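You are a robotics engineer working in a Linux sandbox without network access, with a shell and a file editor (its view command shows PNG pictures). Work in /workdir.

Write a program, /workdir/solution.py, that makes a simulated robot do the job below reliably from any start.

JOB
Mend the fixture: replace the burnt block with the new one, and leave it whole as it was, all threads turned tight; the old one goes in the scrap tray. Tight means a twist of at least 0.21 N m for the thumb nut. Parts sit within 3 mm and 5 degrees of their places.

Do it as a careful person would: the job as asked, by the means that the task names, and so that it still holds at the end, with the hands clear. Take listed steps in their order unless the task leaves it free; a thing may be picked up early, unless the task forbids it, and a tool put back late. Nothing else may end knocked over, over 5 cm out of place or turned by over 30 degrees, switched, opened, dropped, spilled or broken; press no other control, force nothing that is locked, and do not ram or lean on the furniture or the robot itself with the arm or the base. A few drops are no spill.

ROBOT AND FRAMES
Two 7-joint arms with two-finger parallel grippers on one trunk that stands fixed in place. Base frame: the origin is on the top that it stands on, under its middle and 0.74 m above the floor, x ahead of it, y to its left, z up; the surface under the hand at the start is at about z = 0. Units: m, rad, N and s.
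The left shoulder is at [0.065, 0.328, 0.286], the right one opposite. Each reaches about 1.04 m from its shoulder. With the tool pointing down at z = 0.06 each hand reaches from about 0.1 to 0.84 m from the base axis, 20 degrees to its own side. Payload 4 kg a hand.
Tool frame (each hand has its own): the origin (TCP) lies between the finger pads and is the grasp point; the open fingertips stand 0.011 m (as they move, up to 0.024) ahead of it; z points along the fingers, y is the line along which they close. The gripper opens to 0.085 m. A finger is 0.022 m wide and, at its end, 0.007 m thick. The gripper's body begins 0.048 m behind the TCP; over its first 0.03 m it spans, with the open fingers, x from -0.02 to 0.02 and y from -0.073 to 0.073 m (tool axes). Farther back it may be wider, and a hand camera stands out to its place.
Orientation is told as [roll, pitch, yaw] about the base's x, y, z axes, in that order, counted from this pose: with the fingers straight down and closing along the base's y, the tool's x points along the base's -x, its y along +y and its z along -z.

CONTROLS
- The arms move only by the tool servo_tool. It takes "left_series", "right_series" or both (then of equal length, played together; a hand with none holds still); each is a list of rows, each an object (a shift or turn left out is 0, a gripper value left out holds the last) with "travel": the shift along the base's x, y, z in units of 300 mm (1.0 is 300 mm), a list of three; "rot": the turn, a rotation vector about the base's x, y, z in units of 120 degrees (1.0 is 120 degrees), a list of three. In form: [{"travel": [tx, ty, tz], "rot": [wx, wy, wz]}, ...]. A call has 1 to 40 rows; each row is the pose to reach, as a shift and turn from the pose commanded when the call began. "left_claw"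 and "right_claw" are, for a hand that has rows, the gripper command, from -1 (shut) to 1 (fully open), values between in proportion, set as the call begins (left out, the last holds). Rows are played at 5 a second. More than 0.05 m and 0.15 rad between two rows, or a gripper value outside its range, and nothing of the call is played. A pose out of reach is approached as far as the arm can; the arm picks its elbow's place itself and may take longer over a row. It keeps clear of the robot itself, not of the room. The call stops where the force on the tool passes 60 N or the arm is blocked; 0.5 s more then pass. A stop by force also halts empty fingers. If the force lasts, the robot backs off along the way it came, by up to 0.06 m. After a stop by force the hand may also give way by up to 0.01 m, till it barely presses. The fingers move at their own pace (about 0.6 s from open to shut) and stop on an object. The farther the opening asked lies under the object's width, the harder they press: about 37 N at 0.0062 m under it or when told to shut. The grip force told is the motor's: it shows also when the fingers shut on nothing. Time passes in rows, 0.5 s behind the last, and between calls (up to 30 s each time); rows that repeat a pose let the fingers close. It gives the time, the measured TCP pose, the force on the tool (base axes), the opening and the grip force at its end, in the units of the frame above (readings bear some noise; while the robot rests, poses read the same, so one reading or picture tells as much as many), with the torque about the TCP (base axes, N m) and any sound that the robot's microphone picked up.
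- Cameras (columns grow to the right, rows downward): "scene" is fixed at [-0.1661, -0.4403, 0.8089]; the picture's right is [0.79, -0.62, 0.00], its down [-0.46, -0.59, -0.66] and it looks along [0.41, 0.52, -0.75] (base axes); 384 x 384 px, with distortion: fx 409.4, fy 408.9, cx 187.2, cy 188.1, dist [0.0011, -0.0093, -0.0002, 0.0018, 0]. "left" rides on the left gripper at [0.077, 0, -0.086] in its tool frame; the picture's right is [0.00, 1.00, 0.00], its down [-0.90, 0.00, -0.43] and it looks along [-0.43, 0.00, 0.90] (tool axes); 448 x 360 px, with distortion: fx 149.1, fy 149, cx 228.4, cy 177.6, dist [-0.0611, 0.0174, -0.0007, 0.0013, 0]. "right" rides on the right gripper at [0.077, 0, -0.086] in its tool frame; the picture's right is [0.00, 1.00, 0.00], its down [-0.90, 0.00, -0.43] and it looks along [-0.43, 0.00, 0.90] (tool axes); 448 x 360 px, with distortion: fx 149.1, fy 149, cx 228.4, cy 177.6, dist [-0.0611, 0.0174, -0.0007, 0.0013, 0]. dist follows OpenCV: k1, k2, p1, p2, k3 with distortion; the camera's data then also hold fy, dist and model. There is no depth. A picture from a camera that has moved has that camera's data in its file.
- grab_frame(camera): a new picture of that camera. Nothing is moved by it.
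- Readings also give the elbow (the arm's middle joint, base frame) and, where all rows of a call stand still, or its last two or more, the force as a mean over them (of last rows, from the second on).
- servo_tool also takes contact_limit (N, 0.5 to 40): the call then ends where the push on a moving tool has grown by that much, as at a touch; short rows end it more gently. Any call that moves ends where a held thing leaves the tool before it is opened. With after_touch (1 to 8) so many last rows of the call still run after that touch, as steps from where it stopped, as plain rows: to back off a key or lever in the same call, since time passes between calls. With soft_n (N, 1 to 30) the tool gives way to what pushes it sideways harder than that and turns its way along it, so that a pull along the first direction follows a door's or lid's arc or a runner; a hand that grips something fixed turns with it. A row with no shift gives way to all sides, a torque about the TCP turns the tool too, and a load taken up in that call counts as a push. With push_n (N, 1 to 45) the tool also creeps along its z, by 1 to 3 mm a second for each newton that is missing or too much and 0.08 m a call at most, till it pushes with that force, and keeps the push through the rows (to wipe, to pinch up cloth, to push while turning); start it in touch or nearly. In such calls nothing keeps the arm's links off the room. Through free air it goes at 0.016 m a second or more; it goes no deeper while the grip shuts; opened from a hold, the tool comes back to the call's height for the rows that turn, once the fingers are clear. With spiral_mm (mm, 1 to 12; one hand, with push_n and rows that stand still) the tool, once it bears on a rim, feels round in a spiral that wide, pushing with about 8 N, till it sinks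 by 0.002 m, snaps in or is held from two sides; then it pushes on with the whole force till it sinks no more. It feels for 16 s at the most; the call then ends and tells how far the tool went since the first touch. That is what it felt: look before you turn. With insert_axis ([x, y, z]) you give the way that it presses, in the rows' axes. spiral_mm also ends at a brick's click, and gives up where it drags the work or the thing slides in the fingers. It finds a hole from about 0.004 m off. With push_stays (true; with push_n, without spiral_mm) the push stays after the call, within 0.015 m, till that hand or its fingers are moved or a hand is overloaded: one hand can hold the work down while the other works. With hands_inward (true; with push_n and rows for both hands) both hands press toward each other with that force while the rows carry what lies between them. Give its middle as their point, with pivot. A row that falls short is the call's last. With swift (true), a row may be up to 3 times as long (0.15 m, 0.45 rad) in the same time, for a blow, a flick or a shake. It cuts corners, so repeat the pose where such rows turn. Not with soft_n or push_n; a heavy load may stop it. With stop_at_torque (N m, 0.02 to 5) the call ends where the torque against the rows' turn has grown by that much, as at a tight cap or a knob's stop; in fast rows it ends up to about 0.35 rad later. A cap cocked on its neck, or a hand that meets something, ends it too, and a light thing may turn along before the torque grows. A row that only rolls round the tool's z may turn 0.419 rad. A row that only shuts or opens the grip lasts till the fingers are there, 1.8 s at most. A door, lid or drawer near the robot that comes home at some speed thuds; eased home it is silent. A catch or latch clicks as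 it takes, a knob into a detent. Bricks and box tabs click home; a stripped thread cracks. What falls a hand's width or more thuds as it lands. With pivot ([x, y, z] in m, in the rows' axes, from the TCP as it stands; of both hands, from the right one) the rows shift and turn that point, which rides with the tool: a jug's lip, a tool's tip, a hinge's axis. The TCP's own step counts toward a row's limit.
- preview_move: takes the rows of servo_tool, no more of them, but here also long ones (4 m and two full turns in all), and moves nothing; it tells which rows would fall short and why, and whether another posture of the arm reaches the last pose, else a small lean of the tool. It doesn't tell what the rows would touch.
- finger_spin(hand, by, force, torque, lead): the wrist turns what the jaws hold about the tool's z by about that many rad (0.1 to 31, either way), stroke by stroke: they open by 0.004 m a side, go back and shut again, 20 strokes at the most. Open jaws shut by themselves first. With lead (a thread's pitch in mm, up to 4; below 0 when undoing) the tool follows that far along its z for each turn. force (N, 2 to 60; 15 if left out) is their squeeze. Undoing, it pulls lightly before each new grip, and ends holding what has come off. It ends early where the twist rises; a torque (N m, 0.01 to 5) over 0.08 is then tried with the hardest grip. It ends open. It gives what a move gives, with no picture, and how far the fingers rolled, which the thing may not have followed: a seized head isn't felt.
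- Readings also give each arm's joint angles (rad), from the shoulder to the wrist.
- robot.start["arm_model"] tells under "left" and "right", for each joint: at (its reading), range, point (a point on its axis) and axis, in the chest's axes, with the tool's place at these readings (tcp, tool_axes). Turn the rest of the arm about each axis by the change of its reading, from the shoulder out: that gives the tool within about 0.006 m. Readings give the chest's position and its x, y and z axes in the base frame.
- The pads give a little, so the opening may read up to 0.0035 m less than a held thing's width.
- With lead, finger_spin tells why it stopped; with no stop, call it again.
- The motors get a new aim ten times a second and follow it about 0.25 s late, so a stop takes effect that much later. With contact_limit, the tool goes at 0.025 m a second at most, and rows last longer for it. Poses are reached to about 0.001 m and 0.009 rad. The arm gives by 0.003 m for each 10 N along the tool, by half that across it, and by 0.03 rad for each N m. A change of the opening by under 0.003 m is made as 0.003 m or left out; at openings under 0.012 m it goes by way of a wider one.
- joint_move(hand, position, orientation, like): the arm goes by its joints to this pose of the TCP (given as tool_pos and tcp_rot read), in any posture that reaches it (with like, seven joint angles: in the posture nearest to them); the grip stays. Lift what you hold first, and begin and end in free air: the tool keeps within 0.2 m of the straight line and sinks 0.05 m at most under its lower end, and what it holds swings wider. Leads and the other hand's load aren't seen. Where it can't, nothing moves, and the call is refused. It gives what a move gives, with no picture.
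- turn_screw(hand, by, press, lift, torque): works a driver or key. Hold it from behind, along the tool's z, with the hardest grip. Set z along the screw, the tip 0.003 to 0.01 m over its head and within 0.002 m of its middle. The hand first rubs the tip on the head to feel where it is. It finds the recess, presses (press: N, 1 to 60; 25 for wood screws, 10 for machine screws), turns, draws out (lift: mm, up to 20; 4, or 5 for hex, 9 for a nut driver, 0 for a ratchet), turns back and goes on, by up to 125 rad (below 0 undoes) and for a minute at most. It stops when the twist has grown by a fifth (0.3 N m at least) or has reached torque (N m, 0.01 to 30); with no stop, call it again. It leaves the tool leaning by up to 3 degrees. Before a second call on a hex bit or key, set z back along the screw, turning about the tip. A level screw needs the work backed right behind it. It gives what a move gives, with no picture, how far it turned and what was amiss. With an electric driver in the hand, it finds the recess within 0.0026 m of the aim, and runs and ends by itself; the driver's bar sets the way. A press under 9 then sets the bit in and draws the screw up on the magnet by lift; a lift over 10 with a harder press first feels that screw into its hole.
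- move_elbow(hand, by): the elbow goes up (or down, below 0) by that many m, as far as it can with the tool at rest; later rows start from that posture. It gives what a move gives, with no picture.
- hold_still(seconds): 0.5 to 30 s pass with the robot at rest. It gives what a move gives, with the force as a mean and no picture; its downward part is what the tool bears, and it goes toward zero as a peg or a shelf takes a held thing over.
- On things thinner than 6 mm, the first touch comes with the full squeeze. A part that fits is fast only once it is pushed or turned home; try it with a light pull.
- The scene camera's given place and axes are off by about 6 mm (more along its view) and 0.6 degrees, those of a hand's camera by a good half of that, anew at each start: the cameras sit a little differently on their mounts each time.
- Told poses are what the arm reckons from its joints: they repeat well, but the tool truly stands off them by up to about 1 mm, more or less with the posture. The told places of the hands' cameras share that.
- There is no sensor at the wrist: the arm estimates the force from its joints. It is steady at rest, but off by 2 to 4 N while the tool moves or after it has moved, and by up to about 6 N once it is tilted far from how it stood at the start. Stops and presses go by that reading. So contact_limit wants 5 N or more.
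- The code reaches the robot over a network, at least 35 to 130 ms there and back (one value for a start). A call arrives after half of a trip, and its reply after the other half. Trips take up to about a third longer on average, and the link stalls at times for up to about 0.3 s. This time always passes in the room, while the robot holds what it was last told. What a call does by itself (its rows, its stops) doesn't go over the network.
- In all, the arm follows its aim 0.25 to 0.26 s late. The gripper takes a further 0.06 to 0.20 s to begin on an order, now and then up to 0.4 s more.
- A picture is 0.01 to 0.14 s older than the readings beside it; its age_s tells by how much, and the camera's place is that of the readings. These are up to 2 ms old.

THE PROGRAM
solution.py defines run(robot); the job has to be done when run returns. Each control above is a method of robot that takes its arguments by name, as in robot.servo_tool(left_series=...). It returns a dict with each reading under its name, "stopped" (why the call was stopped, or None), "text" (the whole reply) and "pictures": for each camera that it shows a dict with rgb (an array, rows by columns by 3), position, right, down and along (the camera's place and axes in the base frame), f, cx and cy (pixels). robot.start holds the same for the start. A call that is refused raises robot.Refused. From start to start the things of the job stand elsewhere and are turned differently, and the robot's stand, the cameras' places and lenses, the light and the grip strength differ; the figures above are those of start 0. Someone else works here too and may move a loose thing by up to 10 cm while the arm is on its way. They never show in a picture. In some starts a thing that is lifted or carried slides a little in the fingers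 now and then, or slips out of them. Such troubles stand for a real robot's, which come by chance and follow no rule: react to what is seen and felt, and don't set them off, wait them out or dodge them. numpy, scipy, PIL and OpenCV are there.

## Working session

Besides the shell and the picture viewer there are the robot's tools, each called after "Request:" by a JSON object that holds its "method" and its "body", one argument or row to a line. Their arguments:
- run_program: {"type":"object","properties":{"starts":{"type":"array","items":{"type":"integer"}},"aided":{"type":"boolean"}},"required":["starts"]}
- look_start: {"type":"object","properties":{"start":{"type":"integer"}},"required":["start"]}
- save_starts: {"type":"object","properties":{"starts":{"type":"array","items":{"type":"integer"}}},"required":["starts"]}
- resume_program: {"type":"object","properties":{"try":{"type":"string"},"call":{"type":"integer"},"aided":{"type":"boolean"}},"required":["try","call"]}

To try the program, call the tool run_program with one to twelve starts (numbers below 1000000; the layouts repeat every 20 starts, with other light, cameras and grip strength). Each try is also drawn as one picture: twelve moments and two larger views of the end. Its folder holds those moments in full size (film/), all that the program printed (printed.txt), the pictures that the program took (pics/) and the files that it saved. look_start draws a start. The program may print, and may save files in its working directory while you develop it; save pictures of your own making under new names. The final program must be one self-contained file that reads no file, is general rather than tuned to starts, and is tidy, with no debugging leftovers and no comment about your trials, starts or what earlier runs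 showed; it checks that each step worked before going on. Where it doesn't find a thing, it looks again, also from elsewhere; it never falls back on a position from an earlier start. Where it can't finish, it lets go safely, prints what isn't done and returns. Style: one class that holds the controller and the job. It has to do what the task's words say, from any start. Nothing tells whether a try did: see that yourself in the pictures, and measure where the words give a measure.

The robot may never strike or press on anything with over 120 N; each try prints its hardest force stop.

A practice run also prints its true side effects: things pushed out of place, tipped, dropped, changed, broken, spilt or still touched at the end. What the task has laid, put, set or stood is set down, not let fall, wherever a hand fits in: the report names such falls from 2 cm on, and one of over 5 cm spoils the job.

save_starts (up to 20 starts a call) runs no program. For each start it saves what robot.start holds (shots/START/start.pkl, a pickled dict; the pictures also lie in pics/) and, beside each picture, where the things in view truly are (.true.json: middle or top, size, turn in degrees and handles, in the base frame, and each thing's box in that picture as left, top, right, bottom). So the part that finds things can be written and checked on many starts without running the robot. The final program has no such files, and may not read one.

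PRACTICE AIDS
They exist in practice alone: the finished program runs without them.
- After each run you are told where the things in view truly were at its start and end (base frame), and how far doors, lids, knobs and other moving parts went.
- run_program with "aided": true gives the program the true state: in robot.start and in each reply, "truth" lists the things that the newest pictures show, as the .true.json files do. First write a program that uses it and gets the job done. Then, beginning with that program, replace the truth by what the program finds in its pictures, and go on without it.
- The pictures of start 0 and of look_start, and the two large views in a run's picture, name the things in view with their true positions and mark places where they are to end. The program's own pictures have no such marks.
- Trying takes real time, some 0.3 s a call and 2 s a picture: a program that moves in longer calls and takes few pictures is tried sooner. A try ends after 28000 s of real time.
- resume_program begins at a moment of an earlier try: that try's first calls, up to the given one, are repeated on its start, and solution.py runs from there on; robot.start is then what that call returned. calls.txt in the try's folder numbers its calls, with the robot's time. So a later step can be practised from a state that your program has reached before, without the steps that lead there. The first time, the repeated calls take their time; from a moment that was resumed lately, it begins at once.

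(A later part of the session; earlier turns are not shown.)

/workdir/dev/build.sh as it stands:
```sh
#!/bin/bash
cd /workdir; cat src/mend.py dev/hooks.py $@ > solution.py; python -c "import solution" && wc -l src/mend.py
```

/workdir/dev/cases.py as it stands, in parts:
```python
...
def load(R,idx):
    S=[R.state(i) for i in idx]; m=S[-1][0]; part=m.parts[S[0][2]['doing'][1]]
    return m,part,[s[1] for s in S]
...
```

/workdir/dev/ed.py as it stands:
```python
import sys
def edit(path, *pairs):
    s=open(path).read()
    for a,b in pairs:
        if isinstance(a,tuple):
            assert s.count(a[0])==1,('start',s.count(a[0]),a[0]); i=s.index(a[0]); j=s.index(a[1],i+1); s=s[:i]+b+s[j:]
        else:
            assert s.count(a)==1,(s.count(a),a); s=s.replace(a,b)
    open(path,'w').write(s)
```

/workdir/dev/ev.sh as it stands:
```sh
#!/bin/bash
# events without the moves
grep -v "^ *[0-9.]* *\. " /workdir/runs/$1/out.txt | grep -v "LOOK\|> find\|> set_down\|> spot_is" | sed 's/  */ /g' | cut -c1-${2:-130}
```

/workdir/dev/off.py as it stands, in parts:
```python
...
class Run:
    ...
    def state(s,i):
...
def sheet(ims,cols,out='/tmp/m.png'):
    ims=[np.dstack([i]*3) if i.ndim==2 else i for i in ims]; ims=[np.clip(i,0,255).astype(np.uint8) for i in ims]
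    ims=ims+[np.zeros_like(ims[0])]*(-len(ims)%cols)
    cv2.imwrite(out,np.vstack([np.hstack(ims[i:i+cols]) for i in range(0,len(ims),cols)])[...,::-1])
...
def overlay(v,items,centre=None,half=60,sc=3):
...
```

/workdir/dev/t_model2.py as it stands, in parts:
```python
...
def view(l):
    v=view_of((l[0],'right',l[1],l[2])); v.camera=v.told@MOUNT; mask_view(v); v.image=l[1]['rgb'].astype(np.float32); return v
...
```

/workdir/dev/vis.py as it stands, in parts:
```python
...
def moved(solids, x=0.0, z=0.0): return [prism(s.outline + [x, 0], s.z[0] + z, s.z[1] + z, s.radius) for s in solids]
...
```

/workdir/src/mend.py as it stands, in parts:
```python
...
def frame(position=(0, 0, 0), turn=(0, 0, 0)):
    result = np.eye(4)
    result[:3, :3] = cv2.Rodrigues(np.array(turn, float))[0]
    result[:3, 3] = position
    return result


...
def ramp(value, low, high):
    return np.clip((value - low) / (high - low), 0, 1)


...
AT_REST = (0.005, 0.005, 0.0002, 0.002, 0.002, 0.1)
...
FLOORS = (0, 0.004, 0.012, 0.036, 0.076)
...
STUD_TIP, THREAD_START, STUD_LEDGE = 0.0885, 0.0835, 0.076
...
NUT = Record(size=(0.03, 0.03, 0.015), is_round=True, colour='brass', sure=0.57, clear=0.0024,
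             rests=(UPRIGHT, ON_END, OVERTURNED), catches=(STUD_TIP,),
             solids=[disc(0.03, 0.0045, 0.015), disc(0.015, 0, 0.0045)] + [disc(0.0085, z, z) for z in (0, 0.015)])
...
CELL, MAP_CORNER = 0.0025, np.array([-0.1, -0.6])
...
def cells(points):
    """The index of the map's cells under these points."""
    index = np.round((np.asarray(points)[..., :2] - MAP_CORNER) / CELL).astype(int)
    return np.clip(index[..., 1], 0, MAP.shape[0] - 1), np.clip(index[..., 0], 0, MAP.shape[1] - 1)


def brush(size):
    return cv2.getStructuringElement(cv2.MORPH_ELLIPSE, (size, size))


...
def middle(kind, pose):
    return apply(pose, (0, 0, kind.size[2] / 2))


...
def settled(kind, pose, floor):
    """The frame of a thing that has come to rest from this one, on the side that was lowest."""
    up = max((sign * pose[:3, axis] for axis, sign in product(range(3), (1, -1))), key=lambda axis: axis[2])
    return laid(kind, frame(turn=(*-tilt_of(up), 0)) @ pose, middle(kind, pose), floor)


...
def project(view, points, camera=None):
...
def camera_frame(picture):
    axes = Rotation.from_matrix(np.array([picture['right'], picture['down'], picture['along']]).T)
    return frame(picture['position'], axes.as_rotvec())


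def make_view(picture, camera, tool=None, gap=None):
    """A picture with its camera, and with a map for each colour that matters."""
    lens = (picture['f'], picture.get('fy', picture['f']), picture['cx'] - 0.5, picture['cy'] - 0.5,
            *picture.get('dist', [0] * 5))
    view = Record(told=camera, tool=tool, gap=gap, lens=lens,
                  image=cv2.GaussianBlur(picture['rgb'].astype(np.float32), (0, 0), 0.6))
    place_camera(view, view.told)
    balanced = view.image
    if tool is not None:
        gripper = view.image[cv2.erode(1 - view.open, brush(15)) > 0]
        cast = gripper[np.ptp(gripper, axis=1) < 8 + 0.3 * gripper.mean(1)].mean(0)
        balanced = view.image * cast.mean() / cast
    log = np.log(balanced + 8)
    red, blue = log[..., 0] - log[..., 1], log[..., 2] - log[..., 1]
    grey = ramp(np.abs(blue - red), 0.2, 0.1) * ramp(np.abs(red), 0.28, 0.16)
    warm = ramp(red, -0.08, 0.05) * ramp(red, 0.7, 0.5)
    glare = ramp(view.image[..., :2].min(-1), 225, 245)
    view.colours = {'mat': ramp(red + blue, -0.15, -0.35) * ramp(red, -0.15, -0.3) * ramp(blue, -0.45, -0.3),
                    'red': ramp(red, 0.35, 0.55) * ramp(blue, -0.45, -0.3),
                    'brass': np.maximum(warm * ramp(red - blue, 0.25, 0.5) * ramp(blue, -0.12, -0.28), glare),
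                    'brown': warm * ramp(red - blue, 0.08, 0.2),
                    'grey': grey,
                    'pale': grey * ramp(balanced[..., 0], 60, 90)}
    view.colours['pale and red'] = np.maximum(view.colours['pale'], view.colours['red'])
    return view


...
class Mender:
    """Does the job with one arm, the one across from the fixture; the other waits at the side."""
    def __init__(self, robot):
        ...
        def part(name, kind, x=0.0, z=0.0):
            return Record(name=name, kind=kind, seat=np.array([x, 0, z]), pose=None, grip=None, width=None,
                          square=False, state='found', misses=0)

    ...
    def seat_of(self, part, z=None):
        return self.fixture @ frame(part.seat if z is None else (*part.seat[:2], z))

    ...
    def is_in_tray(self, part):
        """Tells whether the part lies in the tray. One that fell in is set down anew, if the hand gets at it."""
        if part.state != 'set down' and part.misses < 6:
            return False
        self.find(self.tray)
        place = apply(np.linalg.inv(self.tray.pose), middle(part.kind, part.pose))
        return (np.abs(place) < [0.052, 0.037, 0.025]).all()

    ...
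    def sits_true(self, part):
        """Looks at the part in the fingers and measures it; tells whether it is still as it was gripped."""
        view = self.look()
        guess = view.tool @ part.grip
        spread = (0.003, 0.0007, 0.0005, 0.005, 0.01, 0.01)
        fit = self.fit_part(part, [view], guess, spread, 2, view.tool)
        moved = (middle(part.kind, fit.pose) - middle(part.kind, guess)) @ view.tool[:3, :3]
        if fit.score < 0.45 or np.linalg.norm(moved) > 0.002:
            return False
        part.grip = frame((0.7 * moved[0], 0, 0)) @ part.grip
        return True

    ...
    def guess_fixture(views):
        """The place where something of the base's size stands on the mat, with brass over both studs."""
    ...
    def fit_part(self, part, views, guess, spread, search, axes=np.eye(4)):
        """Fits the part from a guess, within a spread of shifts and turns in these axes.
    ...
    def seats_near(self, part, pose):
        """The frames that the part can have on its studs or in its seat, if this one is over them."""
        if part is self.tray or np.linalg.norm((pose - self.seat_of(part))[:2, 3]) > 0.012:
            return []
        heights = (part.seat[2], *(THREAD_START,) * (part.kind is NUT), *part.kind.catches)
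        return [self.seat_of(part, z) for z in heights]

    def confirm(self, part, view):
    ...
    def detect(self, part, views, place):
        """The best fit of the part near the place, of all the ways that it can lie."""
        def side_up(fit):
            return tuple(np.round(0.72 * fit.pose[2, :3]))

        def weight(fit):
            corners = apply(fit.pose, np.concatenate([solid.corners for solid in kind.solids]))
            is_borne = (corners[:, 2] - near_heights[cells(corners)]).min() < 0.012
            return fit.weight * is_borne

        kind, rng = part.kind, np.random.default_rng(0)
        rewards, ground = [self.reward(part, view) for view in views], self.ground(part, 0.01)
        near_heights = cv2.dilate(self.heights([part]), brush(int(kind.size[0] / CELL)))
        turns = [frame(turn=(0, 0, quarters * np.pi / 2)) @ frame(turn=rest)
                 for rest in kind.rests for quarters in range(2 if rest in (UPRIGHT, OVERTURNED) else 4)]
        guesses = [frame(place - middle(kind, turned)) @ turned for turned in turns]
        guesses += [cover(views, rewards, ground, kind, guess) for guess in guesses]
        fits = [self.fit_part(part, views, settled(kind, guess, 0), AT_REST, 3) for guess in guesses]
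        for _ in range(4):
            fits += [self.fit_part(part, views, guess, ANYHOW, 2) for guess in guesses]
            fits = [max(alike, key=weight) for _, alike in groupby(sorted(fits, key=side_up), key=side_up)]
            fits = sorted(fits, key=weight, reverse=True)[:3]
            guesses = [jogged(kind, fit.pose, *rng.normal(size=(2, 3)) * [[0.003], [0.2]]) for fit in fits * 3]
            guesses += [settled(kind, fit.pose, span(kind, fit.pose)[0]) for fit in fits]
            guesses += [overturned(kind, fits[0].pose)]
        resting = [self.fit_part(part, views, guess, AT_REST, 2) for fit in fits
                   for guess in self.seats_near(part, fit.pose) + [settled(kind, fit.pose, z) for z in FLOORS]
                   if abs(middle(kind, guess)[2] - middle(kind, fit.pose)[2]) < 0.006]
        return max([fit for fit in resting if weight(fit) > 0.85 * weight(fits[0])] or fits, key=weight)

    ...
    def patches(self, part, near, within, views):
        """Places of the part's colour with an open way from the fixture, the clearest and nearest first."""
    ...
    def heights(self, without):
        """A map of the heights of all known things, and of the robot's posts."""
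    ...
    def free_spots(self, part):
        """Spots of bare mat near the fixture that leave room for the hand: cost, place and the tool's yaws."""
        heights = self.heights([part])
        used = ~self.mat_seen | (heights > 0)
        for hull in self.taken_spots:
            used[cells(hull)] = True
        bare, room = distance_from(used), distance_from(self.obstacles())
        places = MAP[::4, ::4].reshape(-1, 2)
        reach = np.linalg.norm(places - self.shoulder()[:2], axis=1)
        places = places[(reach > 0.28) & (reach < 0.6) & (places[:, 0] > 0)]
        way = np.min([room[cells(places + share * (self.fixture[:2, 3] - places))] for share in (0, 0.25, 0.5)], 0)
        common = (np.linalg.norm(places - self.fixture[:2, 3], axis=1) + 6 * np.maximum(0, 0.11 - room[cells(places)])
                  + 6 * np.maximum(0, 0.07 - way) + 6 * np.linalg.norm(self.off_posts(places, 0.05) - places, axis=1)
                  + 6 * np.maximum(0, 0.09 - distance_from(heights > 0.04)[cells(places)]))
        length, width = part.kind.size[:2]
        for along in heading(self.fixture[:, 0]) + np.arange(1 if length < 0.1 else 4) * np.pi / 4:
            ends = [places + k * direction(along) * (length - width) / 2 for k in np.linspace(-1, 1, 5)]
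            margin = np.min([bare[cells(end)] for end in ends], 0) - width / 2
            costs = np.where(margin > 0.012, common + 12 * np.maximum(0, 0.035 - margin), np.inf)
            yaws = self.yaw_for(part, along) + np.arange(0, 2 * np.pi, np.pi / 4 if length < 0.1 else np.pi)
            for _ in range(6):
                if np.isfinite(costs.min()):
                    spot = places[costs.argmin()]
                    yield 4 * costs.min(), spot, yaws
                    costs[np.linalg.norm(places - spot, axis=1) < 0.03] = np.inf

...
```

```bash
cd /workdir && dev/ev.sh 036_start166 150 | awk '$1>500 && $1<600' | head -60; cat dev/t_det.py | head -60; cat dev/cases.py | head -60
```

```text
 506.1 fit nest plate 0.87 at [349.6 -279.4 -0.2] moved [0.2 -0.1 -0.1] E [-0.4 0.6 -0.2] yaw 0.1 tilt 0/0
 506.1 fit nest plate 0.77 at [349.8 -279.5 9.5] moved [0.3 -0.2 -0.3] E [-0.2 0.5 -0.4] yaw 0.2 tilt 0/0
 516.6 > mount nest plate
 521.0 > sits_true nest plate
 521.0 fit nest plate 0.70 at [204.7 129.7 110.4] moved [-0.1 -0.2 0.0] E [-0.3 -0.3 -0.6] yaw -0.1 tilt 0/0
 523.5 > sink nest plate
 525.1 > sink nest plate
 534.8 > bed 
 540.5 fit nest plate 0.81 at [204.1 129.3 27.9] moved [-0.5 -0.9 -0.1] E [-0.9 0.3 -0.1] yaw -0.0 tilt 0/0
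 540.5 fit nest plate 0.81 at [204.1 129.3 27.9] moved [-0.5 -0.9 -0.1] E [-0.9 0.3 -0.1] yaw -0.0 tilt 0/0
 540.5 fit nest plate 0.28 at [205.1 130.2 88.5] moved [0.5 0.1 -0.0] E [0.1 1.2 60.5] yaw 0.3 tilt 0/0
 540.5 fit nest plate 0.35 at [202.3 129.0 76.0] moved [-2.3 -1.1 -0.0] E [-2.7 0.0 48.0] yaw 0.5 tilt 0/0
 540.5 > put_on sleeve
 542.6 fit sleeve 0.97 at [160.0 -9.5 -0.0] moved [0.3 0.2 -0.0] E [0.0 0.5 -0.0] yaw -0.0 tilt 0/0
 542.6 > pick sleeve
 542.6 > grasp sleeve
 548.1 fit sleeve 0.00 at [161.3 -11.3 0.0] moved [1.3 -1.8 0.0] E [74.3 -62.3 0.0] yaw -0.0 tilt 0/0
 548.1 < grasp FALSE
 548.1 < pick FALSE
 549.8 fit sleeve 0.00 at [160.1 -9.7 -0.0] moved [0.1 -0.1 0.0] E [73.1 -60.7 -0.0] yaw -0.0 tilt 0/0
 549.8 > search sleeve
 549.8 > examine sleeve
 558.0 DETECT sleeve 0.93 place [87.5 52.5 20.0] at [86.8 51.3 15.1] up [0.00 -0.00 1.00] E [-0.2 0.3 0.1] yaw -0.0 tilt 0/0
 558.0 > pick sleeve
 558.0 > grasp sleeve
 568.1 fit sleeve 0.96 at [86.8 51.0 0.1] moved [0.0 -0.3 0.0] E [-0.2 -0.0 0.1] yaw -0.0 tilt 0/0
 573.2 NOT SQUARE sleeve width 0.02 up in tool [-0.25 0.00 -0.97] at [4.6 -0.0 31.4]
 578.5 > lay_aside sleeve
 593.0 fit sleeve 0.96 at [109.1 119.6 0.0] moved [-0.9 -0.4 0.0] E [-0.9 -0.4 0.0] yaw -0.0 tilt 0/0
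 593.0 > pick sleeve
 593.0 > grasp sleeve
 598.2 fit sleeve 0.96 at [109.1 119.3 0.0] moved [-0.1 -0.3 0.0] E [-0.9 -0.7 0.0] yaw -0.0 tilt 0/0
import os; os.environ['OMP_NUM_THREADS']=os.environ['OPENBLAS_NUM_THREADS']='1'
from cases import *
from multiprocessing import Pool
cv2.setNumThreads(1)
C=list(cases())
def errs(part,pose,t):
    e,_,yaw=errors(part,pose,t); tilt=np.degrees(np.arccos(np.clip(pose[2,2],-1,1))); tt=t['tilt']
    if part.kind is SLEEVE: tilt,tt=min(tilt,180-tilt),min(tt,180-tt)
    ok=np.linalg.norm(e)<4.5 and abs(tilt-tt)<12 and (abs(yaw)<10 or abs(pose[2,0])>0.7)
    return ok,f'e{np.linalg.norm(e):.1f} t{tilt:.0f} y{yaw:.0f}'
def one(n):
    R,idx,t=C[n]; m,part,views=load(R,idx); t0=time.time(); c=np.array(t['centre'])
    _,v0,l0=R.state(max(i for i in range(idx[0]) if R.L[i]['doing'] and R.L[i]['doing'][0]=='drop'))
    near=middle(part.kind,part.pose); P=m.patches(part,near,0.2,[v0]); d=[np.linalg.norm((p-c)[:2]) for p in P]
    rank=next((i for i,x in enumerate(d) if x<max(0.03,part.kind.size[0]*0.5)),None)
    inview=sample(v0.open,project(v0,c[None]))[0]>0.5
    place=P[rank] if rank is not None else np.r_[c[:2]+0.005,0.02]
    b=m.detect(part,views,place); ok,txt=errs(part,b.pose,t); dt=time.time()-t0
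    neg=[]
    if 'neg' in sys.argv:
        for p in [p for p in m.patches(part,near,0.2,views[:1]) if np.linalg.norm((p-c)[:2])>0.04+part.kind.size[0]*0.5 and np.linalg.norm((p-c)[:2])<0.16][:2]:
            m.best=m.detect(part,views,p)
            if np.linalg.norm(middle(part.kind,m.best.pose)-c)>0.02: neg.append((round(m.best.score,2),np.round(middle(part.kind,m.best.pose)*1000).tolist()))
    return n,ok and b.score>GOOD_FIT,f"{n:2d} {part.name.split()[-1]:6s} z{t['centre'][2]*1000:2.0f} t{t['tilt']:3d} {b.score:.2f} {txt:16s} rank {rank}/{len(P)} {'' if inview else 'unseen'} {dt:.0f}s",b.score,rank if inview else -1,neg,part.name
if __name__=='__main__':
    sel=[int(a) for a in sys.argv[1:] if a.isdigit()] or range(len(C))
    out=Pool(2).map(one,sel,1)
    for n,ok,line,s,rank,neg,_ in out:
        if not ok or 'all' in sys.argv or rank is None or rank>1: print('OK ' if ok else 'BAD',line)
    print(sum(o[1] for o in out),'of',len(out),'ranks',[o[4] for o in out]); 
    for k in sorted({o[6] for o in out}): print(k,sorted(round(float(o[3]),2) for o in out if o[6]==k))
    print('neg',sorted([(float(x[0]),o[0],o[6],x[1]) for o in out for x in o[5]],reverse=True)[:12])
import sys; sys.path.insert(0,'/workdir/dev')
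from off import *
import re
def cases(runs='024'):
    for d in sorted(glob.glob(f'/workdir/runs/{runs}*')):
        R=Run(d.split('/')[-1]); truths=[eval(l[l.index('{'):]) for l in open(d+'/out.txt') if 'DROPPED' in l and '{' in l]
        for t in truths:
            idx=[i for i,l in enumerate(R.L) if l['doing'] and l['doing'][0]=='case' and l['doing'][2]==t['centre']]
            if len(idx)>=2: yield R,idx,t
def load(R,idx):
    S=[R.state(i) for i in idx]; m=S[-1][0]; part=m.parts[S[0][2]['doing'][1]]
    return m,part,[s[1] for s in S]
def errors(part,pose,t):
    c=np.concatenate([s.corners for s in part.kind.solids]); c=apply(pose,(c.min(0)+c.max(0))/2)
    tilt=np.degrees(np.arccos(np.clip(pose[2,2],-1,1))); tt=t['tilt']
    if part.kind.is_round: tilt,tt=min(tilt,180-tilt),min(tt,180-tt)
    yaw=0 if part.kind.is_round else np.degrees(wrap(heading(pose[:,0])-np.radians(t['yaw']),np.pi))
    return (c-t['centre'])*1000,tilt-tt,yaw
if __name__=='__main__':
    ims=[]
    for n,(R,idx,t) in enumerate(cases()):
        m,v,l=R.state(idx[0]); c=project(v,np.array(t['centre'])); half=50
        M=np.array([[1.4,0,(half-c[0])*1.4],[0,1.4,(half-c[1])*1.4]]); im=cv2.warpAffine(np.clip(v.image*1.3,0,255).astype(np.uint8),M,(140,140))
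        cv2.putText(im,f"{n} t{t['tilt']}",(2,12),0,0.4,(255,255,0)); ims.append(im)
    sheet(ims,11)
```

```bash
cd /workdir && cat dev/off.py; grep -h -B2 "sits_true FALSE" runs/03[0-6]*/out.txt | grep " fit " | sed 's/  */ /g' | cut -c1-140 | head -40; grep -n "LOOK" runs/036_start169/out.txt | awk '$2>835 && $2<880'
```

```text
import sys,pickle,glob,time,json; sys.path.insert(0,'/workdir/src')
import mend
from mend import *
np.set_printoptions(precision=2,suppress=True,linewidth=200)
class Run:
    def __init__(s,name):
        s.name=name; s.L=pickle.load(open(f'/workdir/runs/{name}/looks.pkl','rb'))
        fs=sorted(glob.glob(f'/workdir/runs/{name}/pics/*.png'))[3:]; s.files=[fs[l['n']] for l in s.L]
        s.start=int(name.split('start')[1])
    def state(s,i):
        l=s.L[i]; m=Mender(Record(start=pickle.load(open(f'/workdir/shots/{s.start%20}/start.pkl','rb'))))
        pic=dict(l['pic'],rgb=cv2.imread(s.files[i])[...,::-1].copy())
        v=make_view(pic,l['told'],l['tool'],l['gap'])
        if l['tool'] is not None:
            m.hand=l['cam']; m.aim=l['aim']; place_camera(v,v.told@l['error']); m.brackets[m.hand]=np.linalg.inv(l['tool'])@v.told
        m.fixture=l['fixture']; m.camera_error=l['error']; m.mat_seen=np.unpackbits(l['mat']).reshape(MAP.shape[:2])>0
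        m.parts=[*m.stack,m.new,m.tray]
        for p,(pose,grip,width,held) in zip(m.parts,l['parts']):
            p.pose,p.grip,p.width=pose,grip,width
            if held: m.held=p
        return m,v,l
def sheet(ims,cols,out='/tmp/m.png'):
    ims=[np.dstack([i]*3) if i.ndim==2 else i for i in ims]; ims=[np.clip(i,0,255).astype(np.uint8) for i in ims]
    ims=ims+[np.zeros_like(ims[0])]*(-len(ims)%cols)
    cv2.imwrite(out,np.vstack([np.hstack(ims[i:i+cols]) for i in range(0,len(ims),cols)])[...,::-1])
def maps(m):
    im=np.zeros(MAP.shape[:2]+(3,)); im[m.mat_seen]=(0,110,60); im[m.obstacles()>0]=(150,150,150); H=m.heights([m.held]); im[H>0]=np.c_[H[H>0]*2000+70,H[H>0]*0+70,H[H>0]*0+200]
    for t in m.taken_spots: im[cells(t)]=(255,0,0)
    im[cells((0,0))]=255
    return np.ascontiguousarray(im.transpose(1,0,2)[::-1,::-1])
def overlay(v,items,centre=None,half=60,sc=3):
    pts=[visible_edges(v,s,T,(),True)[1] for s,T in items]
    if centre is None: centre=np.concatenate(pts).mean(0)
    M=np.array([[sc,0,(half-centre[0])*sc],[0,sc,(half-centre[1])*sc]],float)
    out=cv2.warpAffine(np.clip(v.image,0,255).astype(np.uint8),M,(int(2*half*sc),)*2,flags=cv2.INTER_CUBIC)
    for u in pts:
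        for q in u@M[:,:2].T+M[:,2]: out[np.clip(int(round(q[1])),0,out.shape[0]-1),np.clip(int(round(q[0])),0,out.shape[1]-1)]=(255,0,255)
    return out
 662.2 fit sleeve 0.23 at [204.5 190.2 110.3] moved [0.1 0.5 -0.0] E [-47.5 5.2 98.3] yaw 0.0 tilt 0/0
 539.5 fit nest plate 0.25 at [205.6 229.8 111.0] moved [-0.0 -0.6 -0.2] E [0.5 -0.2 82.9] yaw 0.2 tilt 0/0
 739.7 fit thumb nut 0.00 at [205.4 170.7 110.2] moved [-0.1 0.4 -0.0] E [35.4 100.6 109.7] yaw 0.0 tilt 0/0
1033.5 fit thumb nut 0.28 at [205.6 288.6 110.4] moved [0.1 -1.6 0.0] E [0.6 118.6 34.9] yaw -0.0 tilt 0/0
 988.9 fit thumb nut 0.01 at [154.8 239.7 111.0] moved [-0.1 -0.6 0.0] E [-0.2 119.7 35.5] yaw 0.0 tilt 0/0
 624.9 fit sleeve 0.05 at [205.4 191.2 110.8] moved [0.4 0.2 0.0] E [0.4 120.1 74.8] yaw -0.0 tilt 0/0
 734.2 fit bridge bar 0.43 at [153.6 130.9 98.2] moved [-1.5 1.2 0.0] E [-121.4 180.0 93.3] yaw -6.4 tilt 0/155
 647.5 fit bridge bar 0.31 at [205.5 133.0 98.1] moved [0.8 2.5 0.0] E [-29.5 126.9 98.3] yaw 15.7 tilt 0/0
 876.8 fit thumb nut 0.11 at [205.7 193.1 110.7] moved [0.2 3.1 -0.0] E [0.7 123.1 35.2] yaw -0.0 tilt 0/0
 633.4 fit nest plate 0.71 at [155.2 131.1 108.1] moved [-0.2 0.8 -2.0] E [0.2 1.0 0.8] yaw 0.2 tilt 1/0
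 664.2 fit nest plate 0.42 at [156.4 130.0 109.9] moved [1.1 0.8 -0.3] E [1.4 0.0 5.9] yaw 0.1 tilt 0/0
 901.9 fit thumb nut 0.00 at [155.6 73.5 111.4] moved [0.1 2.4 -0.0] E [-104.3 -107.6 111.0] yaw -0.0 tilt 0/0
1149.1 fit thumb nut 0.02 at [154.2 190.1 110.7] moved [-0.2 -0.2 0.0] E [-0.8 120.1 35.2] yaw -0.0 tilt 0/0
 642.2 fit sleeve 0.00 at [205.0 69.9 110.8] moved [0.1 0.0 -0.0] E [0.1 0.9 74.8] yaw -0.0 tilt 1/0
 612.1 fit sleeve 0.00 at [195.9 -170.5 110.6] moved [0.2 -0.4 -0.0] E [0.8 -0.5 74.6] yaw -0.0 tilt 0/0
 685.6 fit thumb nut 0.00 at [194.9 -290.0 110.8] moved [-0.1 0.0 -0.0] E [-105.2 -70.0 110.3] yaw 0.0 tilt 0/0
 666.4 fit sleeve 0.18 at [205.8 189.9 110.7] moved [0.4 0.3 -0.0] E [0.9 -0.2 74.7] yaw 0.0 tilt 0/0
 771.8 fit thumb nut 0.00 at [204.0 68.7 110.3] moved [-1.0 -1.6 0.0] E [-54.0 47.7 103.8] yaw -0.0 tilt 0/90
1005.3 fit thumb nut 0.06 at [206.4 191.8 110.6] moved [2.0 2.2 -0.1] E [1.4 121.8 35.1] yaw -0.0 tilt 0/0
 831.2 fit bridge bar 0.29 at [154.8 130.9 98.9] moved [-0.7 0.4 -0.1] E [-46.2 92.8 87.0] yaw 21.1 tilt 0/0
 764.3 fit bridge bar 0.12 at [205.6 131.0 99.6] moved [-0.3 1.6 0.0] E [-36.4 137.0 81.7] yaw -24.6 tilt 0/6
 865.6 fit thumb nut 0.00 at [206.0 70.6 111.0] moved [0.1 1.1 -0.0] E [-46.0 96.6 110.5] yaw -0.0 tilt 0/0
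 551.4 fit nest plate 0.42 at [205.9 130.5 110.0] moved [1.4 0.3 -0.6] E [1.9 0.5 5.9] yaw 0.2 tilt 0/0
 656.0 fit sleeve 0.28 at [205.2 190.5 110.2] moved [0.2 0.6 0.0] E [0.2 120.7 74.2] yaw -0.0 tilt 0/0
 952.6 fit thumb nut 0.00 at [205.0 189.4 110.8] moved [0.1 -0.5 0.0] E [0.0 119.4 35.3] yaw -0.0 tilt 0/0
 596.6 fit new block 0.24 at [105.2 130.2 39.8] moved [0.0 0.4 0.0] E [0.3 0.5 27.0] yaw -0.2 tilt 2/0
 764.3 fit bridge bar 0.26 at [106.4 131.7 97.8] moved [0.5 1.4 -0.2] E [-123.7 106.8 93.0] yaw -1.6 tilt 1/167
 531.5 fit sleeve 0.00 at [205.1 69.7 110.8] moved [-0.2 -0.4 0.0] E [-36.9 115.6 116.8] yaw 0.0 tilt 0/90
 655.1 fit sleeve 0.29 at [204.7 188.1 110.1] moved [-0.9 -1.6 0.0] E [-0.3 -2.0 74.1] yaw -0.0 tilt 0/0
 724.7 fit thumb nut 0.00 at [205.1 70.9 110.4] moved [0.0 0.4 -0.0] E [-64.9 90.9 109.9] yaw -0.0 tilt 0/0
 604.8 fit sleeve 0.00 at [205.9 170.5 110.8] moved [0.6 0.7 -0.0] E [16.0 159.5 110.8] yaw -0.0 tilt 0/0
 746.7 fit sleeve 0.00 at [204.8 190.0 110.5] moved [-0.0 0.2 0.0] E [-0.3 120.1 74.5] yaw 0.0 tilt 0/0
 578.2 fit nest plate 0.13 at [204.6 228.4 110.2] moved [0.3 -2.3 -0.1] E [-71.4 154.4 93.0] yaw -2.7 tilt 0/7
 769.0 fit bridge bar 0.13 at [203.0 231.4 99.1] moved [-0.4 1.1 0.1] E [-153.0 37.3 99.2] yaw -11.9 tilt 0/0
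 557.9 fit new block 0.00 at [204.5 130.1 38.8] moved [-0.0 0.1 -0.0] E [-77.5 79.1 39.3] yaw -67.8 tilt 0/143
 871.8 fit bridge bar 0.43 at [203.4 130.1 98.9] moved [-1.1 -0.4 0.0] E [-1.5 0.0 44.9] yaw 0.3 tilt 0/0
 755.4 fit new block 0.24 at [204.7 129.4 39.2] moved [-0.0 -0.6 0.1] E [2.7 -1.6 5.7] yaw 0.4 tilt 0/143
1069.0 fit thumb nut 0.00 at [204.6 71.0 110.3] moved [0.1 1.5 -0.0] E [-66.4 92.1 109.8] yaw 0.0 tilt 0/0
 742.5 fit bridge bar 0.12 at [206.9 130.9 98.7] moved [1.3 1.5 -0.1] E [-54.1 202.9 97.7] yaw -33.5 tilt 0/3
 816.0 fit thumb nut 0.00 at [205.7 70.7 111.2] moved [0.1 1.2 -0.0] E [-100.3 30.7 110.7] yaw -0.0 tilt 0/3
686: 842.1     LOOK 79
693: 846.0      LOOK 80
701: 854.9    LOOK 81
708: 860.8     LOOK 82
719: 874.7     LOOK 83
```

```bash
cd /workdir && cat > /tmp/t.py <<'EOF'
import sys; sys.path.insert(0,'/workdir/dev')
from off import *
R=Run('036_start169'); ims=[]
for i in (79,83):
    m,v,l=R.state(i); p=m.held; g=v.tool@p.grip
    c=project(v,middle(p.kind,g))
    ims.append(overlay(v,[(p.kind.solids,g)],c,40,4))
    v2=Record(**vars(v)); v2.image=np.dstack([v.colours['brass']*255]*3); ims.append(overlay(v2,[(p.kind.solids,g)],c,40,4))
    x,y=np.round(c).astype(int); print(v.image[y-8,x-8:x+9:4].round(), v.image[y,x+9].round())
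    f=m.fit_part(p,[v],g,(0.003, 0.0007, 0.0005, 0.005, 0.01, 0.01),2,v.tool); print(f.score,f.weight)
sheet(ims,4)
EOF
python /tmp/t.py
```

```text
[[193. 197. 167.]
 [213. 222. 194.]
 [217. 227. 208.]
 [208. 216. 202.]
 [159. 163. 145.]] [224. 241. 248.]
0.2594410421096913 6.6470054205142945
[[171. 145.  57.]
 [166. 141.  52.]
 [151. 126.  45.]
 [125. 106.  37.]
 [ 91.  83.  29.]] [150. 125.  43.]
0.8299424446542435 21.418043118244277
```

View /tmp/m.png

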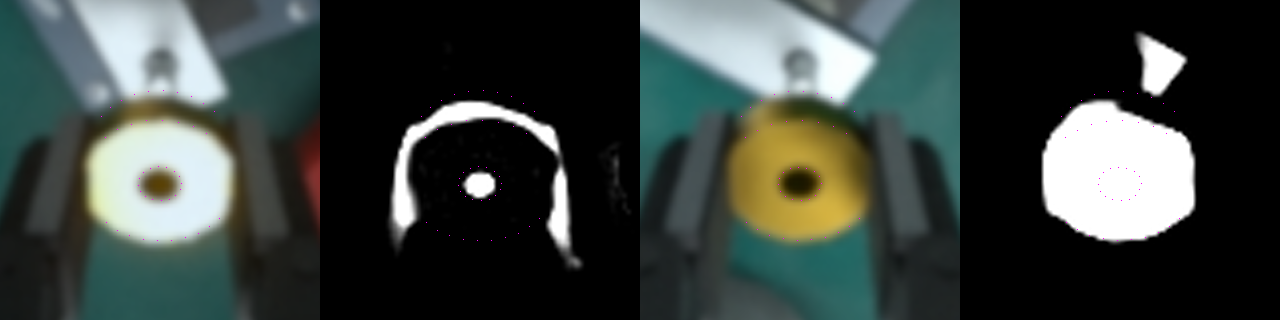

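```bash
cd /workdir && cat > /tmp/t.py <<'EOF'
import glob, cv2, numpy as np, os
seen={}
for d in sorted(glob.glob('runs/03*')+glob.glob('runs/02*')):
    s=d.split('start')[1]
    fs=[f for f in sorted(glob.glob(d+'/pics/*.png'))[6:] if 'scene' not in f]
    if s in seen or len(fs)<50: continue
    mx=np.array([cv2.blur(cv2.imread(f),(5,5)).reshape(-1,3).max(0)[::-1] for f in fs[:70]])
    seen[s]=(mx.max(0), mx[:13].max(0))
a=np.array([v[0] for v in seen.values()]); b=np.array([v[1] for v in seen.values()])
o=np.argsort(a[:,:2].min(1))
print(len(a)); print(' '.join(f'{k}:{x[0]}/{x[1]}/{x[2]}({y[1]})' for k,x,y in zip(np.array(list(seen))[o],a[o],b[o])))
EOF
python /tmp/t.py; cat dev/t_guess.py | head -40
```

```text
70
168:253/241/229(229) 49:242/245/241(231) 59:251/247/247(245) 48:254/252/249(246) 14:254/255/255(255) 164:255/255/255(255) 57:255/255/255(255) 43:255/255/255(255) 46:255/255/255(255) 47:255/255/249(255) 167:255/255/255(255) 50:255/255/255(255) 52:255/255/255(255) 55:255/255/255(255) 56:255/255/255(242) 58:255/255/255(255) 166:255/255/255(255) 40:255/255/255(255) 41:255/255/255(255) 44:255/255/255(255) 53:255/255/255(255) 54:255/255/255(255) 30:255/255/255(255) 31:255/255/255(255) 32:255/255/255(255) 34:255/255/255(255) 37:255/255/255(255) 38:255/255/255(255) 39:255/255/255(255) 160:255/255/255(255) 161:255/255/255(255) 162:255/255/255(255) 163:255/255/255(255) 165:255/255/255(255) 28:255/255/255(254) 13:255/255/255(255) 45:255/255/255(255) 17:255/255/255(255) 0:255/255/255(255) 1:255/255/255(255) 15:255/255/250(251) 16:255/255/255(255) 19:255/255/255(255) 2:255/255/252(242) 3:255/255/255(255) 5:255/255/254(247) 7:255/255/255(255) 9:255/255/245(255) 18:255/255/255(255) 6:255/255/255(243) 8:255/255/255(255) 12:255/255/255(255) 10:255/255/255(247) 11:255/255/255(252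) 42:255/255/255(255) 36:255/255/255(250) 35:255/255/255(255) 33:255/255/255(255) 29:255/255/255(255) 27:255/255/255(255) 51:255/255/255(255) 26:255/255/255(255) 24:255/255/255(255) 23:255/255/255(255) 22:255/255/255(255) 21:255/255/255(255) 20:255/255/255(255) 4:255/255/255(255) 25:255/255/255(255) 169:255/255/255(255)
import sys,pickle,json,glob,time; sys.path.insert(0,'src')
from mend import *
for s in [0,1,2,3,5,7,9,11,12,15,17,19]:
    L=pickle.load(open(f'runs/016_start{s}/log.pkl','rb')); V=[]
    for name,cam,pic,read,_ in L[:3]:
        T=None
        if cam!='scene':
            T=np.eye(4); T[:3,:3]=Rotation.from_euler('xyz',read[cam+'_tcp_rot']).as_matrix()@np.diag([-1.,1,-1]); T[:3,3]=read[cam+'_tool_pos']
        V.append(make_view(pic,T,0.085))
    c=np.array([t for t in sum([l[4] for l in L],[]) if t['name']=='bridge bar'][0]['centre'])
    t=time.time(); g=Mender.guess_fixture(V); print(s,np.round((g[:2,3]-c[:2])*1000,1),round(np.degrees(heading(g[:,0]))),round(time.time()-t,1))
```

```bash
cd /workdir && cat > /tmp/g.py <<'EOF'
import os; os.environ['OMP_NUM_THREADS']=os.environ['OPENBLAS_NUM_THREADS']='1'
import sys; sys.path.insert(0,'/workdir/dev')
from off import *
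from multiprocessing import Pool
cv2.setNumThreads(1)
def one(d):
    R=Run(d.split('/')[-1])
    views=[R.state(i)[1] for i in (0,1)]
    fs=sorted(glob.glob(d+'/pics/*scene.png'))[1]; pic=json.load(open(fs[:-3]+'json')); pic['rgb']=cv2.imread(fs)[...,::-1].copy()
    views.append(make_view(pic,camera_frame(pic)))
    g=Mender.guess_fixture(views); fx=R.L[-1]['fixture']
    i0=min(i for i,l in enumerate(R.L) if l['fixture'] is not None)
    m,_,_=R.state(i0+3); vs=[R.state(i)[1] for i in (i0,i0+1)]
    new=next(l['parts'][7][0] for l in R.L if l['parts'][7][0] is not None)
    m.tray.pose=next(l['parts'][8][0] for l in R.L if l['parts'][8][0] is not None); m.new.pose=None
    P=m.patches(m.new,fx[:3,3],np.inf,vs); rank=next((i for i,p in enumerate(P) if np.linalg.norm((p-new[:3,3])[:2])<0.03),None)
    return d.split('start')[1],int(np.linalg.norm((g-fx)[:2,3])*1000),rank,len(P)
ds={d.split('start')[1]:d for d in sorted(glob.glob('/workdir/runs/03*')+glob.glob('/workdir/runs/02[6-9]*')) if os.path.exists(d+'/looks.pkl') and pickle.load(open(d+'/looks.pkl','rb'))[0]['fixture'] is None}
print(' '.join('%s:%s,%s/%s'%r for r in Pool(2).map(one,list(ds.values()),1)))
EOF
timeout 500 python /tmp/g.py
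cat > /tmp/e.py <<'EOF'
import sys; sys.path.insert(0,'/workdir/dev')
from ed import edit
edit('/workdir/src/mend.py',
("glare = ramp(view.image[..., :2].min(-1), 225, 245)", "glare = ramp(view.image[..., :2].mean(-1), 215, 235) * ramp(view.image[..., :2].min(-1), 190, 210)"),
("""        heights = (part.seat[2], *(THREAD_START,) * (part.kind is NUT), *part.kind.catches)
        return [self.seat_of(part, z) for z in heights]
""","""        catches = () if part.state == 'bedded' else part.kind.catches
        return [self.seat_of(part, z) for z in (part.seat[2], *(THREAD_START,) * (part.kind is NUT), *catches)]
"""),
("""        near_heights = cv2.dilate(self.heights([part]), brush(int(kind.size[0] / CELL)))
""","""        heights = self.heights([part])
        near_heights = cv2.dilate(heights, brush(int(kind.size[0] / CELL)))
"""),
("""        resting = [self.fit_part(part, views, guess, AT_REST, 2) for fit in fits
                   for guess in self.seats_near(part, fit.pose) + [settled(kind, fit.pose, z) for z in FLOORS]
                   if abs(""","""        resting = [self.fit_part(part, views, guess, AT_REST, 2) for fit in fits for guess in at_rest(fit.pose)
                   if abs("""),
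("""        kind, rng = part.kind, np.random.default_rng(0)
""","""        def at_rest(pose):
            top = heights[cells(middle(kind, pose))] + 0.001
            return self.seats_near(part, pose) + [settled(kind, pose, floor) for floor in FLOORS if floor < top]

        kind, rng = part.kind, np.random.default_rng(0)
"""),
("square=False, state='found', misses=0)", "square=False, state='found', misses=0, doubts=0)"),
('''        """Looks at the part in the fingers and measures it; tells whether it is still as it was gripped."""
''','''        """Looks at the part in the fingers and measures it; tells whether it is still as it was gripped.

        Where the picture leaves doubt three times running, it is left to the feel of putting the part on.
        """
'''),
("""            return False
        part.grip = frame((0.7 * moved[0], 0, 0)) @ part.grip
""","""            part.doubts += 1
            return part.doubts >= 3
        part.grip, part.doubts = frame((0.7 * moved[0], 0, 0)) @ part.grip, 0
"""),
)
EOF
python /tmp/e.py && timeout 300 python /tmp/g.py
```

```text
10:6,0/4 11:7,0/1 12:2,0/1 13:5,0/2 14:2,0/5 17:2,0/1 18:15,0/8 19:5,0/4 4:3,0/3 6:7,0/3 7:5,0/4 8:2,0/3 0:2,0/4 1:2,0/5 15:13,0/3 16:5,1/4 2:7,0/3 5:5,0/1 9:6,0/5 20:3,0/3 21:11,0/6 22:3,0/3 23:5,0/3 24:3,0/5 25:5,0/1 26:8,0/3 27:0,0/3 29:5,0/3 33:6,0/3 35:5,0/3 36:3,0/3 42:4,0/3 45:7,0/2 48:0,0/3 50:3,0/6 51:11,0/2 54:5,1/2 57:2,0/1 43:2,0/3 46:3,0/2 47:19,0/2 49:4,0/3 52:9,0/1 55:3,0/3 56:0,0/3 58:2,0/4 59:7,0/3 40:2,0/3 41:8,0/5 44:3,0/5 53:6,0/5 28:2,0/3 30:2,0/4 31:0,0/2 32:3,0/1 34:4,1/4 37:2,0/1 38:4,0/4 39:0,0/3 166:2,0/3 168:6,0/3 169:7,0/3
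10:6,0/4 11:7,0/1 12:2,0/2 13:5,0/2 14:2,1/5 17:2,0/1 18:15,0/8 19:5,0/4 4:3,0/3 6:7,0/3 7:5,0/8 8:2,0/3 0:2,0/5 1:2,0/6 15:13,0/3 16:5,1/4 2:7,0/3 5:5,0/2 9:6,0/4 20:3,0/4 21:11,0/7 22:3,0/5 23:5,0/3 24:3,0/5 25:5,0/1 26:8,0/4 27:0,0/4 29:5,0/4 33:6,0/3 35:5,0/4 36:3,0/3 42:4,0/3 45:7,0/2 48:0,0/3 50:3,0/6 51:11,0/3 54:5,2/6 57:2,0/3 43:2,0/3 46:3,0/2 47:19,0/2 49:4,0/3 52:9,0/1 55:3,0/7 56:0,0/3 58:2,0/5 59:7,0/3 40:2,0/3 41:8,0/6 44:3,0/5 53:6,0/4 28:2,0/4 30:2,0/4 31:0,0/2 32:3,0/2 34:4,1/6 37:2,0/1 38:4,0/4 39:0,0/3 166:2,0/3 168:6,0/4 169:7,0/3
```

```bash
cd /workdir && cat > /tmp/e.py <<'EOF'
import sys; sys.path.insert(0,'/workdir/dev')
from ed import edit
edit('/workdir/src/mend.py',
("glare = ramp(view.image[..., :2].mean(-1), 215, 235) * ramp(view.image[..., :2].min(-1), 190, 210)", "glare = ramp(view.image[..., :2].min(-1), 225, 245)"),
('''        """The frames that the part can have on its studs or in its seat, if this one is over them."""
''','''        """The frames that the part can have on its studs or in its seat, if this one is over them.

        A part that was felt to go all the way down has passed the heights at which it can snag.
        """
'''))
EOF
python /tmp/e.py; diff dev/mend_035.py src/mend.py; cd dev && timeout 560 python t_det.py 2>&1 | cut -c1-200 | tail -22
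```

```text
469c469
<                           square=False, state='found', misses=0)
---
>                           square=False, state='found', misses=0, doubts=0)
698c698,701
<         """Looks at the part in the fingers and measures it; tells whether it is still as it was gripped."""
---
>         """Looks at the part in the fingers and measures it; tells whether it is still as it was gripped.
> 
>         Where the picture leaves doubt three times running, it is left to the feel of putting the part on.
>         """
705,706c708,710
<             return False
<         part.grip = frame((0.7 * moved[0], 0, 0)) @ part.grip
---
>             part.doubts += 1
>             return part.doubts >= 3
>         part.grip, part.doubts = frame((0.7 * moved[0], 0, 0)) @ part.grip, 0
1078c1082,1085
<         """The frames that the part can have on its studs or in its seat, if this one is over them."""
---
>         """The frames that the part can have on its studs or in its seat, if this one is over them.
> 
>         A part that was felt to go all the way down has passed the heights at which it can snag.
>         """
1081,1082c1088,1089
<         heights = (part.seat[2], *(THREAD_START,) * (part.kind is NUT), *part.kind.catches)
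<         return [self.seat_of(part, z) for z in heights]
---
>         catches = () if part.state == 'bedded' else part.kind.catches
>         return [self.seat_of(part, z) for z in (part.seat[2], *(THREAD_START,) * (part.kind is NUT), *catches)]
1104a1112,1115
>         def at_rest(pose):
>             top = heights[cells(middle(kind, pose))] + 0.001
>             return self.seats_near(part, pose) + [settled(kind, pose, floor) for floor in FLOORS if floor < top]
> 
1107c1118,1119
<         near_heights = cv2.dilate(self.heights([part]), brush(int(kind.size[0] / CELL)))
---
>         heights = self.heights([part])
>         near_heights = cv2.dilate(heights, brush(int(kind.size[0] / CELL)))
1120,1121c1132
<         resting = [self.fit_part(part, views, guess, AT_REST, 2) for fit in fits
<                    for guess in self.seats_near(part, fit.pose) + [settled(kind, fit.pose, z) for z in FLOORS]
---
>         resting = [self.fit_part(part, views, guess, AT_REST, 2) for fit in fits for guess in at_rest(fit.pose)
BAD 10 sleeve z 9 t 90 0.83 e3.2 t77 y0      rank 0/9  3s
BAD 12 bar    z13 t 90 0.49 e91.7 t104 y-14  rank 0/4  5s
BAD 22 bar    z11 t180 0.27 e77.0 t90 y-81   rank 0/3  5s
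BAD 35 block  z25 t 44 0.58 e3.4 t17 y-1     rank 0/1  4s
BAD 55 plate  z65 t 55 0.22 e26.9 t175 y19   rank 0/3  2s
BAD 57 block  z15 t 90 0.68 e5.8 t106 y0     rank 0/1  4s
BAD 61 bar    z26 t147 0.65 e1.6 t165 y-0    rank 0/4  4s
63 of 70 ranks [0, 0, 0, 0, 0, 0, 0, 0, 0, 0, 0, 0, 0, 0, 0, 0, 0, 0, 0, 0, 0, 0, 0, 0, 0, 0, 0, 0, 0, 0, 0, 0, 0, 0, 0, 0, 0, 0, 0, 0, 0, 0, 0, 0, 0, 0, 1, 0, 0, 0, 0, 0, 1, 0, 0, 0, 0, 0, 0, 0, 0, 0
bridge bar [0.27, 0.49, 0.65, 0.69, 0.7, 0.74, 0.76, 0.78, 0.8, 0.86]
burnt block [0.6, 0.6, 0.63, 0.68, 0.71]
nest plate [0.22, 0.72, 0.73, 0.74, 0.75, 0.75, 0.79, 0.83, 0.87]
new block [0.58, 0.59, 0.62, 0.68, 0.71, 0.76]
sleeve [0.65, 0.73, 0.74, 0.74, 0.74, 0.76, 0.78, 0.82, 0.83, 0.84, 0.84, 0.88, 0.89, 0.9, 0.94, 0.94, 0.94, 0.95, 0.97]
thumb nut [0.59, 0.6, 0.61, 0.63, 0.63, 0.67, 0.68, 0.69, 0.75, 0.75, 0.75, 0.76, 0.77, 0.77, 0.77, 0.78, 0.79, 0.79, 0.79, 0.8, 0.85]
neg []
```

```bash
cd /workdir && cp src/mend.py /tmp/new.py && cp dev/mend_035.py src/mend.py && (cd dev && timeout 500 python t_det.py 2>&1 | cut -c1-80 | grep -E "BAD|of 70"); cp /tmp/new.py src/mend.py; dev/build.sh
```

```text
BAD 10 sleeve z 9 t 90 0.83 e3.2 t77 y0      rank 0/9  2s
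BAD 12 bar    z13 t 90 0.49 e91.7 t104 y-14  rank 0/4  4s
BAD 22 bar    z11 t180 0.27 e77.0 t90 y-81   rank 0/3  4s
BAD 35 block  z25 t 44 0.58 e3.4 t17 y-1     rank 0/1  4s
BAD 55 plate  z65 t 55 0.22 e26.9 t175 y19   rank 0/3  3s
BAD 57 block  z15 t 90 0.68 e5.8 t106 y0     rank 0/1  4s
BAD 61 bar    z26 t147 0.65 e1.6 t165 y-0    rank 0/4  4s
63 of 70 ranks [0, 0, 0, 0, 0, 0, 0, 0, 0, 0, 0, 0, 0, 0, 0, 0, 0, 0, 0, 0, 0, 0
1407 src/mend.py
```

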